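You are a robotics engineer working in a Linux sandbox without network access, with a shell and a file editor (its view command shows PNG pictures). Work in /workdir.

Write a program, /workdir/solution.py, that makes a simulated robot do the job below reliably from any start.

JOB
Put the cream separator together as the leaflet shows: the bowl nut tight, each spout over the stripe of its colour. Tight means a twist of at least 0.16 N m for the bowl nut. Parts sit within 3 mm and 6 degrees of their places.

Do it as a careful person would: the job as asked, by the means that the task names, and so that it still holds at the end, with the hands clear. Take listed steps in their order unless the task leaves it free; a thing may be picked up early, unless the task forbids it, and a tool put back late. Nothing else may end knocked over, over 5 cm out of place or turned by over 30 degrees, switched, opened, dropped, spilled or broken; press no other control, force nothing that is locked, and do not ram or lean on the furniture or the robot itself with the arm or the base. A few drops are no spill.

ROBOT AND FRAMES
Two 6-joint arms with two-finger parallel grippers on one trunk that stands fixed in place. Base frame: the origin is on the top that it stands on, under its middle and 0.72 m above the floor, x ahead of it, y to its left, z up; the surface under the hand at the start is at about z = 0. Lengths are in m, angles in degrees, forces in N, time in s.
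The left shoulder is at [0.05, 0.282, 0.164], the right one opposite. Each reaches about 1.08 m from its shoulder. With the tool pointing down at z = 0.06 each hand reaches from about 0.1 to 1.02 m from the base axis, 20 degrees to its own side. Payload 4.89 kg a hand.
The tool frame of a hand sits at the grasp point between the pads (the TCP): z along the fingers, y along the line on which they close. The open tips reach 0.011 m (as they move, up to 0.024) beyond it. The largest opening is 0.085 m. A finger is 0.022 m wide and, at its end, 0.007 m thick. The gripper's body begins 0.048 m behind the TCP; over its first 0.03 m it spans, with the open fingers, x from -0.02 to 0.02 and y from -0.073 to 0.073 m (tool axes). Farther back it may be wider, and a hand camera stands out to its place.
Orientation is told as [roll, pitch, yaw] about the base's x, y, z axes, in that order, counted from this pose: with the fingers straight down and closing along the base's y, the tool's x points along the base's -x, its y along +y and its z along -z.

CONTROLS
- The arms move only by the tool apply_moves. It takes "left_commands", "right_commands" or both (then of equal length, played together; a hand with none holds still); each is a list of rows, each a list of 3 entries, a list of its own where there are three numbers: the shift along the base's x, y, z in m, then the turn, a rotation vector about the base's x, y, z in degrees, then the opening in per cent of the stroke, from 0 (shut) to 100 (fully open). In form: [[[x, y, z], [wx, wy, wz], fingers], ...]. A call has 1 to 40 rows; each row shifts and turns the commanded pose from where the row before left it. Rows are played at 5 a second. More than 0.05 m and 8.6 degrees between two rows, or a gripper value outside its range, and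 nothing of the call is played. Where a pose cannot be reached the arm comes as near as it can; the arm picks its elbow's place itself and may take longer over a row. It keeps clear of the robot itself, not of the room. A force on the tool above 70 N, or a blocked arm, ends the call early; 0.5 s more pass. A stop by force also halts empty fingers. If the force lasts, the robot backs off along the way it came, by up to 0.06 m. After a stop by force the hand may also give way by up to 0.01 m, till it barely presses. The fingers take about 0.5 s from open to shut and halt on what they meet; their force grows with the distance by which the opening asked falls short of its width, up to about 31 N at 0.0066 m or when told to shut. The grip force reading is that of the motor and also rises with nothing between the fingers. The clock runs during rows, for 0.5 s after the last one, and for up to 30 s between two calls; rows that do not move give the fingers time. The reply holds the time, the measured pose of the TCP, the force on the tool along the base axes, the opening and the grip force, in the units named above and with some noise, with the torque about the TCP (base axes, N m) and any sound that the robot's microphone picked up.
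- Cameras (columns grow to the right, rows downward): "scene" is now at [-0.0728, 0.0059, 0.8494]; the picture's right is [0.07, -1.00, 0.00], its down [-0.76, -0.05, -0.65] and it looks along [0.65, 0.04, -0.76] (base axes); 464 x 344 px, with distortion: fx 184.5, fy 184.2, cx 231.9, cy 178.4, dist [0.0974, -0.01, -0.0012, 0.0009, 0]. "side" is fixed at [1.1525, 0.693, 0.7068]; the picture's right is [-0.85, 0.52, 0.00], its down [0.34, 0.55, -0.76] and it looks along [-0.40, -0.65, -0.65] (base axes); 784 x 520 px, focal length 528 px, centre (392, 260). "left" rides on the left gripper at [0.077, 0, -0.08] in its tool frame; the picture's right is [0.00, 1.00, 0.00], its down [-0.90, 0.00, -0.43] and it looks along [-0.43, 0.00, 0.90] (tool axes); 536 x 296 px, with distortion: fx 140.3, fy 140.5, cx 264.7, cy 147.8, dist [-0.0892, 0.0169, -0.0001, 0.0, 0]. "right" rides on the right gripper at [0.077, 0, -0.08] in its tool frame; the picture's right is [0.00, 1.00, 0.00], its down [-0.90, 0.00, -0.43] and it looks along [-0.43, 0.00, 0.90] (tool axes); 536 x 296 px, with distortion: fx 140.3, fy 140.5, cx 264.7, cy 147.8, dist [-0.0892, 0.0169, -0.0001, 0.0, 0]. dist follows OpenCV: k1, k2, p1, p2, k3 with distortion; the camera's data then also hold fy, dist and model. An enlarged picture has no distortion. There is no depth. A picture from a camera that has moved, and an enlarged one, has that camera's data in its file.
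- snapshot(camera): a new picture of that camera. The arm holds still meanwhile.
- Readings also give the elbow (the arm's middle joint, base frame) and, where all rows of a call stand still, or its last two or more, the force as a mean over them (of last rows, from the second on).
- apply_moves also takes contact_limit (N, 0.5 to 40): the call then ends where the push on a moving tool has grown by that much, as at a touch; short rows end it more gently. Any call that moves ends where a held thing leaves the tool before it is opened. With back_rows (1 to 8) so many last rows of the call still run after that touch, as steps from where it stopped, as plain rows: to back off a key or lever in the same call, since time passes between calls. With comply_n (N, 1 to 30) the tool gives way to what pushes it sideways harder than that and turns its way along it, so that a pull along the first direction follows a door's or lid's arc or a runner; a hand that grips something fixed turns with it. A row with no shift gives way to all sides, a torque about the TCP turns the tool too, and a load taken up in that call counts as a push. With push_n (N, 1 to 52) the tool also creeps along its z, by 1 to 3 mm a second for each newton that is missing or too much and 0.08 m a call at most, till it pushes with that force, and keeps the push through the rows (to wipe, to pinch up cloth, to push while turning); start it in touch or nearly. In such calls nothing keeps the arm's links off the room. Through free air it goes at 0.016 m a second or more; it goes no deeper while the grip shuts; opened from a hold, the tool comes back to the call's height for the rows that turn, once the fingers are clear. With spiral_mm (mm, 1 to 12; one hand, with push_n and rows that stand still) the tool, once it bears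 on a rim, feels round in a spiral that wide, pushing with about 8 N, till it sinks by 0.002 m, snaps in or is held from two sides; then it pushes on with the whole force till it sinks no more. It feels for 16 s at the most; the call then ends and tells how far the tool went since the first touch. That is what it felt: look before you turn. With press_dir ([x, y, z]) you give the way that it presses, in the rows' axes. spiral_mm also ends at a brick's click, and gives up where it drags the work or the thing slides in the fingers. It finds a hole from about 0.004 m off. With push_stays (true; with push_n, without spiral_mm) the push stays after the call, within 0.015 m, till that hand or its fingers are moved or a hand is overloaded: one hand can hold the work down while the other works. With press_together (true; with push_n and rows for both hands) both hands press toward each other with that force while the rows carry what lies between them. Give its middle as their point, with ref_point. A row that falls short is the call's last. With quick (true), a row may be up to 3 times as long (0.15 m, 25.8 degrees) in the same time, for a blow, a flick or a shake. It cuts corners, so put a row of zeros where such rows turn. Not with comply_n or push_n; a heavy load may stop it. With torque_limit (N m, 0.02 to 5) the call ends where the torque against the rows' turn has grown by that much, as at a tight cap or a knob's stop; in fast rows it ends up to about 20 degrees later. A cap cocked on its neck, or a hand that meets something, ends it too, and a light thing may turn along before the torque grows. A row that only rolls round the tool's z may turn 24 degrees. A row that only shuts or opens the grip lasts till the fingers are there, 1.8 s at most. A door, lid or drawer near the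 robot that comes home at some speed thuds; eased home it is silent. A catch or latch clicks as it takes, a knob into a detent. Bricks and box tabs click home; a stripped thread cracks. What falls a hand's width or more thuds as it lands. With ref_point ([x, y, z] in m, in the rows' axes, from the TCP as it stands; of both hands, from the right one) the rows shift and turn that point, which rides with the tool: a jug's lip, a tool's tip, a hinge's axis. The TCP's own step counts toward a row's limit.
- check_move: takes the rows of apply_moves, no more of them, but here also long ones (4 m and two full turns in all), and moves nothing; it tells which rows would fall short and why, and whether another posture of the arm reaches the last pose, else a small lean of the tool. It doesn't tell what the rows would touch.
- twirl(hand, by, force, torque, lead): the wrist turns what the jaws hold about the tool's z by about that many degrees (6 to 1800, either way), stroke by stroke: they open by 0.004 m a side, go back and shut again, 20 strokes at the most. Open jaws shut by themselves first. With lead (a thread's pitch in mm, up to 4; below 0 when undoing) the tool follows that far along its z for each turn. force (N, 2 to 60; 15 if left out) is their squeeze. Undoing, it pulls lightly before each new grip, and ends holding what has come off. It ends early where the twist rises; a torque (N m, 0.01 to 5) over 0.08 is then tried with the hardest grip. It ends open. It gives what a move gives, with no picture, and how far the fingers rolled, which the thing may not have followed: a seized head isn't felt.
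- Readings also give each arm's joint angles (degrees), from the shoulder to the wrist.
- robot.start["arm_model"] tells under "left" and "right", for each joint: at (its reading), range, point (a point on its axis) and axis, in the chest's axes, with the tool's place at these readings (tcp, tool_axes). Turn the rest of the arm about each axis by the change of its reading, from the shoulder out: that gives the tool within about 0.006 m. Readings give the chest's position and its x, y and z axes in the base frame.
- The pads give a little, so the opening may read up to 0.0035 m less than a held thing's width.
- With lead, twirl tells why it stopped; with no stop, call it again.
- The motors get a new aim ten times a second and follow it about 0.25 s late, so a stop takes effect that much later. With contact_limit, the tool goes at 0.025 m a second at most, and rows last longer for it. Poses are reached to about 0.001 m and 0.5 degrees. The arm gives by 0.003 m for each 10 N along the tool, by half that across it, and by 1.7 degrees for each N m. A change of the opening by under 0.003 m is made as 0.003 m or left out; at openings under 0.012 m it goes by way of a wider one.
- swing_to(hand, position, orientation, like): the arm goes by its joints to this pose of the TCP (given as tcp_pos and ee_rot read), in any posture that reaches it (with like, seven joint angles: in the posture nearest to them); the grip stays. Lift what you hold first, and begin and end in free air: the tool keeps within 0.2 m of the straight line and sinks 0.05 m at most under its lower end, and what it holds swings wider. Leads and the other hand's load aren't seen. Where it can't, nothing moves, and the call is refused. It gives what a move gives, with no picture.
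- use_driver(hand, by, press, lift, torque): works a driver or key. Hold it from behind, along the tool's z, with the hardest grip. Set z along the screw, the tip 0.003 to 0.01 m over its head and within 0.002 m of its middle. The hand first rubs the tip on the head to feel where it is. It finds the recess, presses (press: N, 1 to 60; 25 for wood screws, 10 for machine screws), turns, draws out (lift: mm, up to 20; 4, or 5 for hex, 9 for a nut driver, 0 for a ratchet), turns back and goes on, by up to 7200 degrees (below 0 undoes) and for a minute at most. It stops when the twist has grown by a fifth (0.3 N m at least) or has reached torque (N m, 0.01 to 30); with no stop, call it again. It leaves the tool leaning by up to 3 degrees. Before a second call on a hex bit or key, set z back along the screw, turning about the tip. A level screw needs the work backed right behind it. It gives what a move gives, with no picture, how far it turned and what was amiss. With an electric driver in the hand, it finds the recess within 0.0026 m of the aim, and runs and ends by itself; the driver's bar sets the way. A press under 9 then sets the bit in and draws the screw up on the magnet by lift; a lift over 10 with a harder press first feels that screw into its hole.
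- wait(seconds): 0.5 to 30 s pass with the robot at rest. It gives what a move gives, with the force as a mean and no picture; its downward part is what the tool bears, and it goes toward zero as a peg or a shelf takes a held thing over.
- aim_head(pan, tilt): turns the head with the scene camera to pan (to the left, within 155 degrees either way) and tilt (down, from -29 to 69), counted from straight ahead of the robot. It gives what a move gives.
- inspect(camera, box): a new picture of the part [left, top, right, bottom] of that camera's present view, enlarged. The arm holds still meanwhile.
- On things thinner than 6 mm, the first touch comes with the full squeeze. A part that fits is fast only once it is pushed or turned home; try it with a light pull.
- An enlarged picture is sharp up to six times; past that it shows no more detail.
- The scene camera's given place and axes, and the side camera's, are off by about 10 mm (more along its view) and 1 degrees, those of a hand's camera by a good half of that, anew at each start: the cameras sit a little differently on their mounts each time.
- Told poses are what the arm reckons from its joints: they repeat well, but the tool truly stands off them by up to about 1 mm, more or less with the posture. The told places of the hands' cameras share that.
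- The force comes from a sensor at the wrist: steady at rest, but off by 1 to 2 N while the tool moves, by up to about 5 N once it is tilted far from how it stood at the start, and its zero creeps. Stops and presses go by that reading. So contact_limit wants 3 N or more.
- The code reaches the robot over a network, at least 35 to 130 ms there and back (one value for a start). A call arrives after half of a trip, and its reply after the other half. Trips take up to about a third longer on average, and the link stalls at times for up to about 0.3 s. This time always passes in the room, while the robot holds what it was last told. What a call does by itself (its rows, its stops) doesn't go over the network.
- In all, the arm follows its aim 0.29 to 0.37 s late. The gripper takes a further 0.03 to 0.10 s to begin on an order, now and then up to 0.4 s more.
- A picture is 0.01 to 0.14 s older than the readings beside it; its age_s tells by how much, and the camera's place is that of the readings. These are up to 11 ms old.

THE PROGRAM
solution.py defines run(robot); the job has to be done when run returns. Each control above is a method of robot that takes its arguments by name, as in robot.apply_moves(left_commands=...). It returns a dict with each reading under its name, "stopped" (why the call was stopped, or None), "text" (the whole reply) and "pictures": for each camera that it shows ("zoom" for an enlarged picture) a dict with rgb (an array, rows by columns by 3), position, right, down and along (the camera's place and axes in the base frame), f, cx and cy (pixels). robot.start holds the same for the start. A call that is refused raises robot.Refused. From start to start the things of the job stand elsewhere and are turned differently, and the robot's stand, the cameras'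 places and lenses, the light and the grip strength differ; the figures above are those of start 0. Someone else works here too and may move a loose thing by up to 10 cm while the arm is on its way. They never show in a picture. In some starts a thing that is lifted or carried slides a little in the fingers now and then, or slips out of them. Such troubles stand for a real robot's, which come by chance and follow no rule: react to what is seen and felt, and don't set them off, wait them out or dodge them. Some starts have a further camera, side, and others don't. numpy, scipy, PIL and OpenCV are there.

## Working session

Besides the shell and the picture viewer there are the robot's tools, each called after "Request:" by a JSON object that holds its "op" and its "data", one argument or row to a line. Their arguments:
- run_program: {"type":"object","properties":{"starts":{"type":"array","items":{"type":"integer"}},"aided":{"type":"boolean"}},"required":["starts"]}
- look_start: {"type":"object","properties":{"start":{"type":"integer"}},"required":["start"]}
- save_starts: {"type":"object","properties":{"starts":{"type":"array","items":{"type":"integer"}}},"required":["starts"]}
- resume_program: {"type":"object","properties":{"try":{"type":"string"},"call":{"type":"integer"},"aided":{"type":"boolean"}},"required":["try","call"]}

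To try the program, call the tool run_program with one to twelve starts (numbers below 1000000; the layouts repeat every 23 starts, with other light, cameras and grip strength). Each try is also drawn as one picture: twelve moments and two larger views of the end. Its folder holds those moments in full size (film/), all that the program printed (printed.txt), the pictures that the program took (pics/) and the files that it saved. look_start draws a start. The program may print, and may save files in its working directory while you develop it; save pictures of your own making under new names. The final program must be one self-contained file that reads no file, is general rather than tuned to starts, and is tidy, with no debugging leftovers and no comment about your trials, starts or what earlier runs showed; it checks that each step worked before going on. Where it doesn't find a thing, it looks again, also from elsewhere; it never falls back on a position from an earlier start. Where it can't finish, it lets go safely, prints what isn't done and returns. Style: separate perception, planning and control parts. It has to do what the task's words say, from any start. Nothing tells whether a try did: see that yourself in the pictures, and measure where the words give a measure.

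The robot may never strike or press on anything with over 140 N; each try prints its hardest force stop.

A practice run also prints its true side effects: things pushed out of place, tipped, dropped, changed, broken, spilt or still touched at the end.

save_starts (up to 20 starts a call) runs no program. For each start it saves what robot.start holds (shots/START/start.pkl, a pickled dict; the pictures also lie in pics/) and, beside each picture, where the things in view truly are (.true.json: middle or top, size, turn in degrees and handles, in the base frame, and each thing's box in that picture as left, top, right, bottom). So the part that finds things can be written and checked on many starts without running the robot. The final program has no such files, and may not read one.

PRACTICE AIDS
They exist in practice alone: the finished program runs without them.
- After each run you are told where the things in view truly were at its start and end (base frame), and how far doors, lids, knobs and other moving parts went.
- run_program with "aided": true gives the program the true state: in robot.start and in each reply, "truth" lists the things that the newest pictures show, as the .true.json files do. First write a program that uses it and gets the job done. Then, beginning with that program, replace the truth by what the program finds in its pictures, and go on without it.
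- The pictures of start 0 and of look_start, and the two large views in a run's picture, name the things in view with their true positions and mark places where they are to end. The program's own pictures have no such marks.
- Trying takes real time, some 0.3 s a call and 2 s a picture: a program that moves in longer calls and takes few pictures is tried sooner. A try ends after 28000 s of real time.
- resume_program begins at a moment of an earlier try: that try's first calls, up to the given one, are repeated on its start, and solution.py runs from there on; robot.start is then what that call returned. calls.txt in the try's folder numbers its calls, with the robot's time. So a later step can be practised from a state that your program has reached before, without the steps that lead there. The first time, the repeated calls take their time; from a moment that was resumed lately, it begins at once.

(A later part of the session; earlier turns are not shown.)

```bash
cd /workdir; cat runs/004*/printed.txt | cut -c1-200
```

```text
[ 0.0773 -0.0003 -0.0798] [[-8.000e-04 -9.020e-01 -4.318e-01]
 [ 1.000e+00 -7.000e-04 -3.000e-04]
 [ 0.000e+00 -4.318e-01  9.020e-01]]
 t 5.0 p [0.7997, -0.2798, 0.2002] rot [0.0, 0.0, 0.0] F [-0.3, 0.2, 0.7] M [-0.03, -0.05, 0.0] w 0.0853 gf 0.1 
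 t 7.0 p [0.7597, -0.1999, 0.1603] rot [-0.1, -0.1, 0.0] F [0.0, -0.1, 0.3] M [0.02, 0.0, 0.0] w 0.0853 gf 0.0 
 t 10.7 p [0.7797, -0.17, 0.1602] rot [0.0, 0.1, 90.0] F [-0.5, 0.0, -0.1] M [0.0, -0.07, -0.01] w 0.0853 gf 0.0 
 t 13.7 p [0.801, -0.0615, 0.1705] rot [0.1, -0.3, 89.8] F [-0.1, 0.5, 0.1] M [-0.07, -0.01, 0.0] w 0.0853 gf 0.0 
 t 16.7 p [0.7194, -0.3002, 0.1495] rot [0.0, 0.3, 150.0] F [-0.2, 0.2, 0.0] M [-0.02, 0.0, 0.0] w 0.0853 gf 0.0 
 t 21.2 p [0.7403, -0.2984, 0.15] rot [-0.3, -0.1, 59.9] F [-0.4, -0.2, 0.0] M [0.02, -0.05, -0.01] w 0.0853 gf 0.0 
 t 24.9 p [0.7602, -0.2003, 0.1595] rot [0.3, -0.3, -29.9] F [0.1, -0.2, -0.1] M [0.02, 0.01, 0.0] w 0.0853 gf 0.0 
 t 28.1 p [0.7601, -0.3006, 0.16] rot [-0.2, 0.3, -89.8] F [0.4, 1.0, -0.1] M [-0.15, 0.06, -0.01] w 0.0853 gf 0.0 
 t 30.4 p [0.7597, -0.1201, 0.1599] rot [0.1, -0.1, -89.9] F [-0.2, 0.4, 0.2] M [-0.04, -0.03, 0.0] w 0.0853 gf 0.0 
 t 33.5 p [0.7798, -0.2007, 0.1607] rot [0.2, 0.0, -150.3] F [-0.1, 0.7, 0.3] M [-0.1, 0.0, 0.0] w 0.0853 gf 0.0 
 t 42.7 p [0.7202, 0.1402, 0.1808] rot [0.1, 0.0, 0.0] F [-0.3, 0.7, -0.2] M [-0.1, -0.04, 0.02] w 0.0853 gf 0.1 
 t 44.6 p [0.8396, 0.0996, 0.1797] rot [0.1, 0.1, 0.0] F [-0.1, -0.3, 0.1] M [0.04, -0.03, -0.01] w 0.0853 gf 0.1 
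 t 47.0 p [0.8598, 0.2812, 0.1798] rot [-0.3, 0.0, -0.1] F [0.1, -0.2, -0.1] M [0.05, 0.0, -0.01] w 0.0853 gf 0.0 
 t 49.8 p [0.7203, 0.3296, 0.2006] rot [-0.1, 0.0, 0.0] F [0.4, 0.2, -0.5] M [-0.01, 0.04, 0.01] w 0.0853 gf 0.0 
 t 54.0 p [0.701, 0.1603, 0.1801] rot [0.1, -0.2, -89.7] F [0.2, 0.4, -0.5] M [-0.05, 0.02, -0.02] w 0.0853 gf 0.0 
 t 56.1 p [0.8595, 0.2503, 0.1595] rot [-0.1, -0.2, -90.2] F [-0.9, -0.3, -0.8] M [0.05, -0.16, 0.0] w 0.0853 gf 0.0 
 t 58.4 p [0.8394, 0.0487, 0.1602] rot [0.1, 0.2, -90.2] F [-0.1, 0.9, -0.4] M [-0.11, -0.02, -0.02] w 0.0853 gf 0.0 
 t 61.3 p [0.8404, 0.1001, 0.1698] rot [0.2, 0.1, -149.7] F [-0.8, -0.1, -0.1] M [0.02, -0.14, -0.01] w 0.0853 gf 0.0 
 t 64.3 p [0.7002, 0.0995, 0.2002] rot [0.0, 0.0, -150.0] F [-0.2, 0.1, -0.1] M [0.0, -0.05, 0.01] w 0.0853 gf 0.0 
 t 68.5 p [0.7503, 0.0999, 0.1999] rot [0.0, 0.1, -30.0] F [-0.6, -0.1, -0.2] M [0.01, -0.1, 0.03] w 0.0853 gf 0.1 
 t 72.9 p [0.6994, 0.0593, 0.1998] rot [-0.1, -0.4, 90.0] F [0.2, 0.4, -0.2] M [-0.04, 0.04, -0.01] w 0.0853 gf 0.1 
 t 75.1 p [0.8597, 0.1998, 0.1694] rot [0.0, 0.2, 89.8] F [-0.5, -0.5, -0.1] M [0.07, -0.08, 0.01] w 0.0853 gf 0.1 
 t 77.4 p [0.7496, 0.3001, 0.2011] rot [-0.3, 0.2, 89.8] F [-0.4, 0.2, -0.1] M [0.0, -0.07, -0.01] w 0.0853 gf 0.0 
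 t 80.2 p [0.8502, 0.2998, 0.1698] rot [0.3, 0.0, 150.2] F [-0.7, 0.3, -0.7] M [-0.06, -0.11, 0.01] w 0.0853 gf 0.1 
```

```bash
cd /workdir; cat > dev/mont.py <<'E'
import pickle,sys,cv2,numpy as np
def mont(ims,out,cols=3,W=None):
    H=max(i.shape[0] for i in ims);W=max(i.shape[1] for i in ims)
    rows=(len(ims)+cols-1)//cols
    o=np.zeros((rows*H,cols*W,3),np.uint8)
    for k,i in enumerate(ims):
        r,c=divmod(k,cols);o[r*H:r*H+i.shape[0],c*W:c*W+i.shape[1]]=i
    cv2.imwrite(out,o)
def lab(rgb,t,gamma=1):
    im=np.ascontiguousarray(rgb[...,::-1])
    if gamma!=1: im=(255*(im/255.)**gamma).astype(np.uint8)
    cv2.putText(im,str(t),(4,14),0,0.5,(0,255,255),1); return im
if __name__=='__main__':
    L=pickle.load(open(sys.argv[1],'rb')); sel=sys.argv[3:]
    ims=[lab(e['pic']['rgb'],f"{i} {e['tag']}",.75) for i,e in enumerate(L) if (e['tag'] in sel and e['hand']!='side') or (e['hand']=='side' and 'side:'+e['tag'] in sel) or str(i) in sel or sel==['all']]
    mont(ims,'/workdir/tmp/a.png',int(sys.argv[2]))
E
python3 -c "
import pickle,collections
L=pickle.load(open('runs/004_start0/log.pkl','rb'))
d=collections.defaultdict(list)
for i,e in enumerate(L): d[e['tag']].append(i)
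print(dict(d))"
python3 dev/mont.py runs/004_start0/log.pkl 3 foot dist
```

```text
{'foot': [0, 24, 31, 39, 44, 51, 58, 72, 79], 'dist': [1, 17, 25, 32, 40, 45, 52, 59, 73, 80, 96, 116, 122], 'disc': [2, 18, 26, 33, 46, 53, 60, 67, 81], 'disc2': [3, 19, 27, 47, 54, 61, 68, 82], 'disc3': [4, 20, 28, 34, 62, 74, 83], 'ring': [5, 21, 48, 55, 63, 69], 'hood': [6, 22, 29, 35, 49, 56, 64, 70, 75, 84], 'green': [7, 23, 30, 36, 41, 50, 57, 65, 71, 76, 85], 'base': [8, 37, 42, 77, 86, 91, 103, 112, 117, 123, 127, 132], 'nut': [9, 38, 43, 66, 78, 92, 113, 118], 'blue': [10, 87, 93, 97, 100, 104, 107, 114, 119, 124, 128, 133, 136, 146], 'tank': [11, 88, 101, 137, 142, 147], 'stopper': [12, 89, 105, 125, 129, 134], 'stand': [13, 90, 102, 106, 108, 126, 130, 135, 138, 143], 'float': [14, 94, 109, 115, 120, 139], 'chamber': [15, 95, 98, 110, 121, 131, 140, 144, 148], 'yellow': [16, 99, 111, 141, 145, 149]}
```

View /workdir/tmp/a.png

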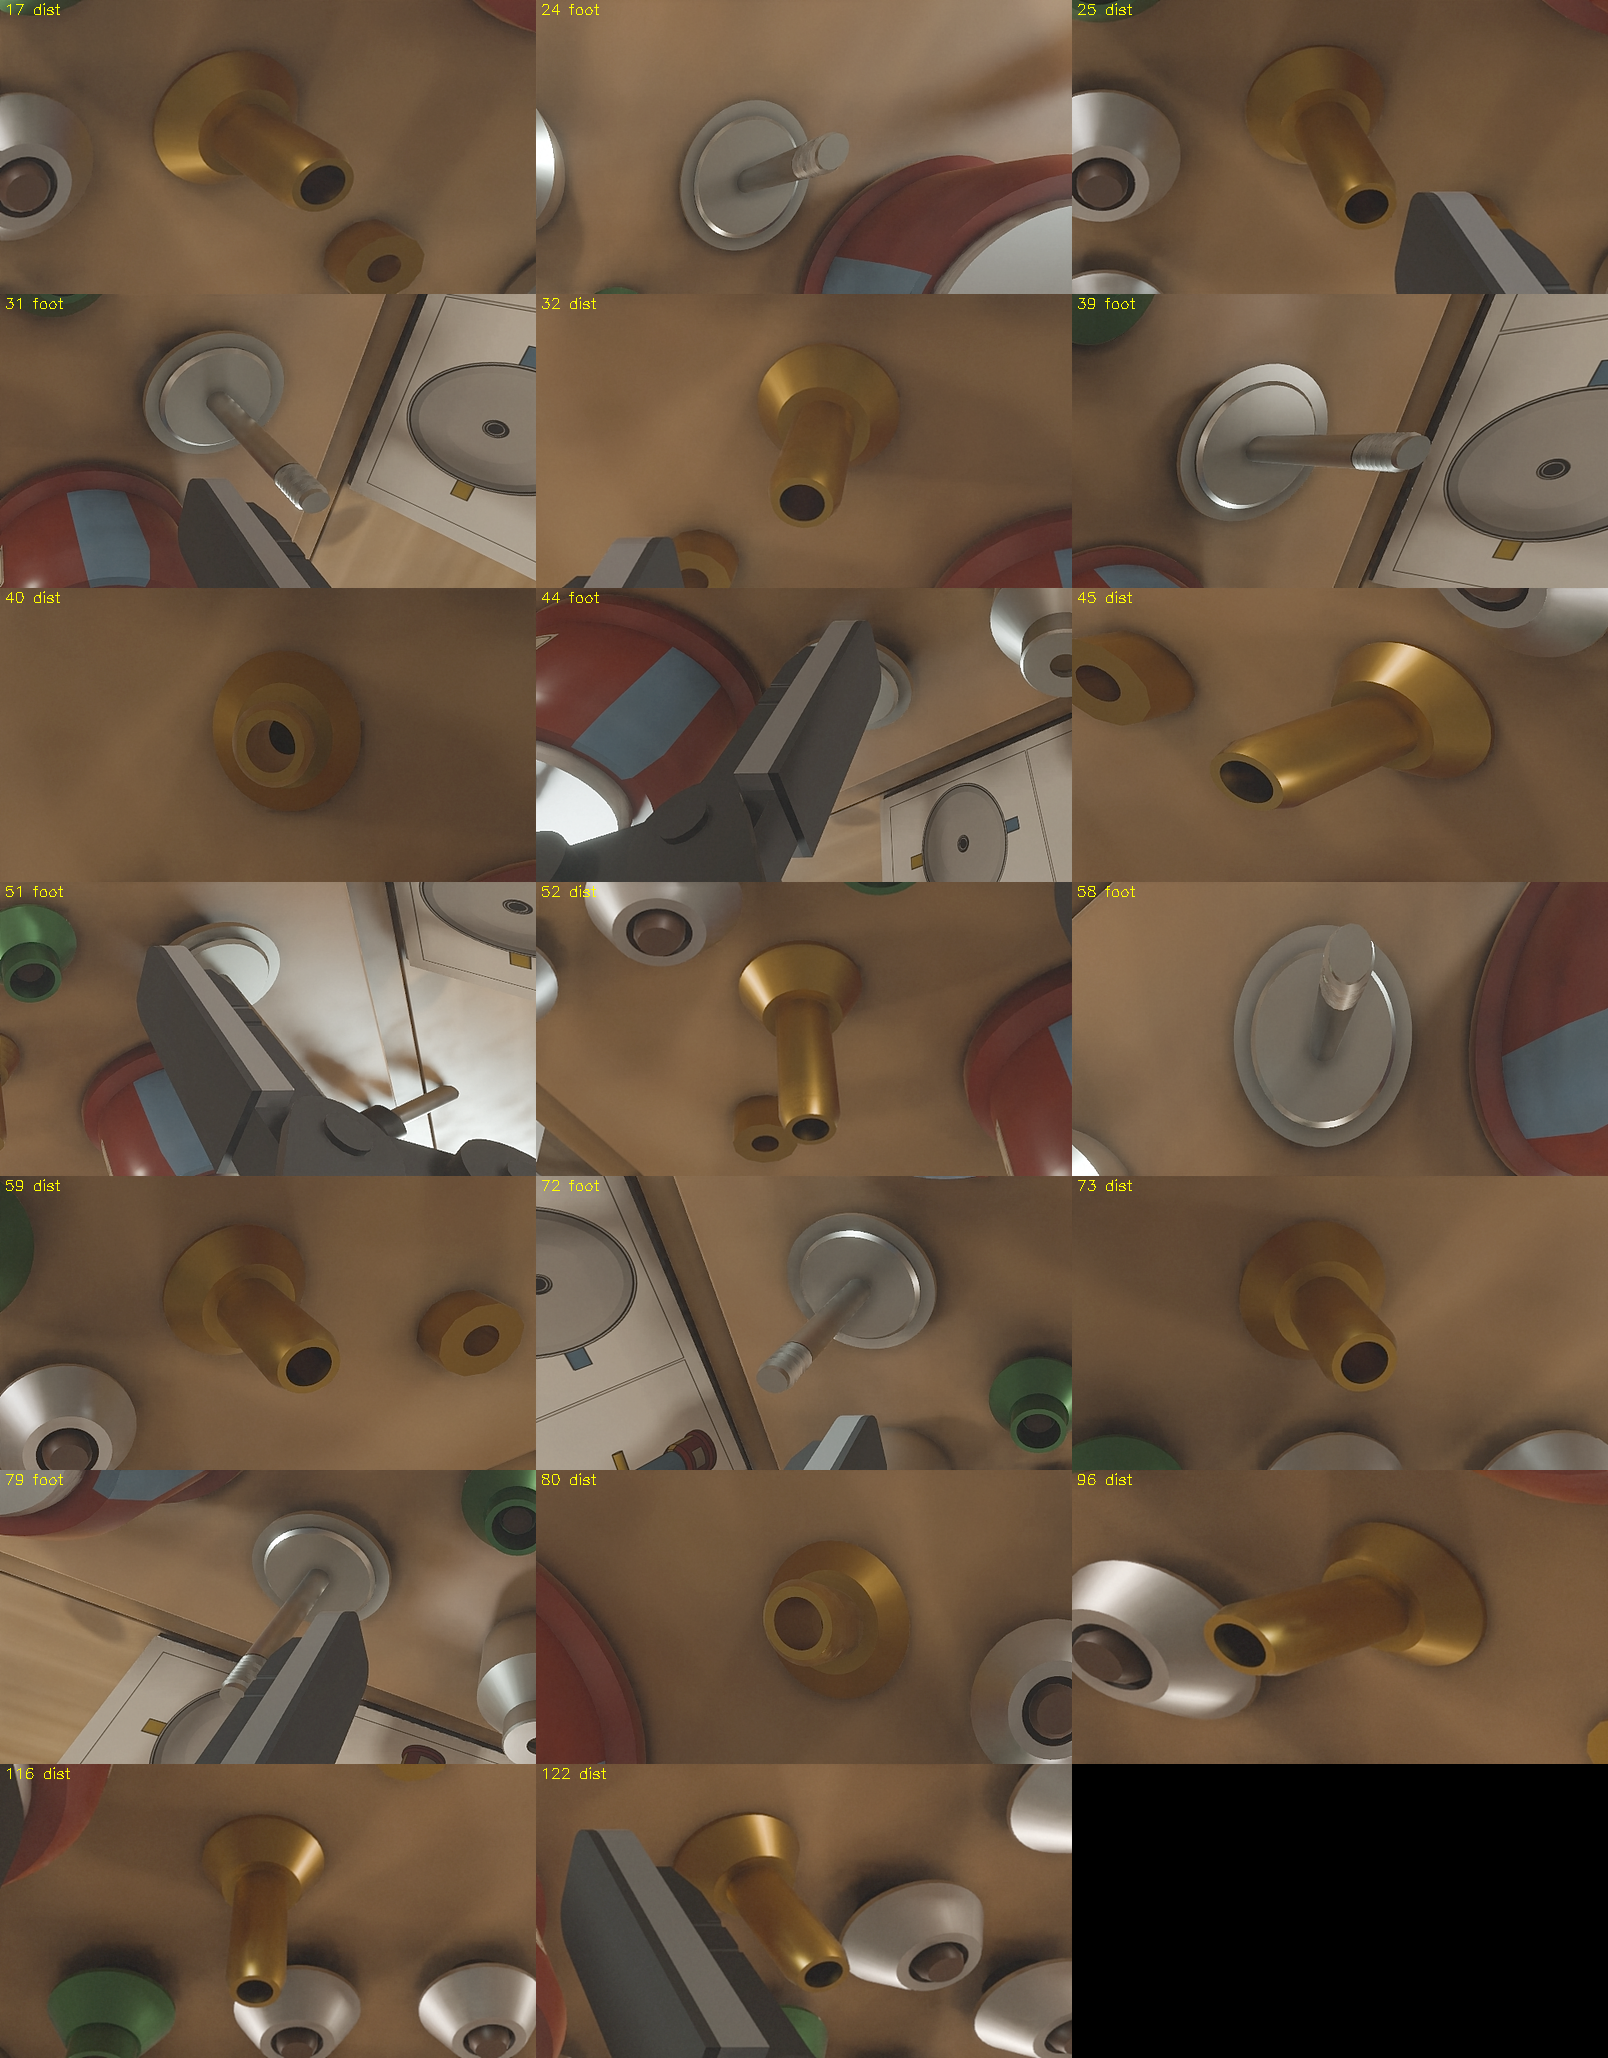

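```bash
cd /workdir; python3 dev/mont.py runs/004_start0/log.pkl 3 48 63 69 29 56 70 23 41 71 42 91 123 43 92 113 26 53 67; cp tmp/a.png tmp/b.png;  python3 dev/mont.py runs/004_start0/log.pkl 3 87 107 133 101 137 142 105 125 134 90 106 135 94 115 139 98 110 144 99 111 145
```

```text
(no output)
```

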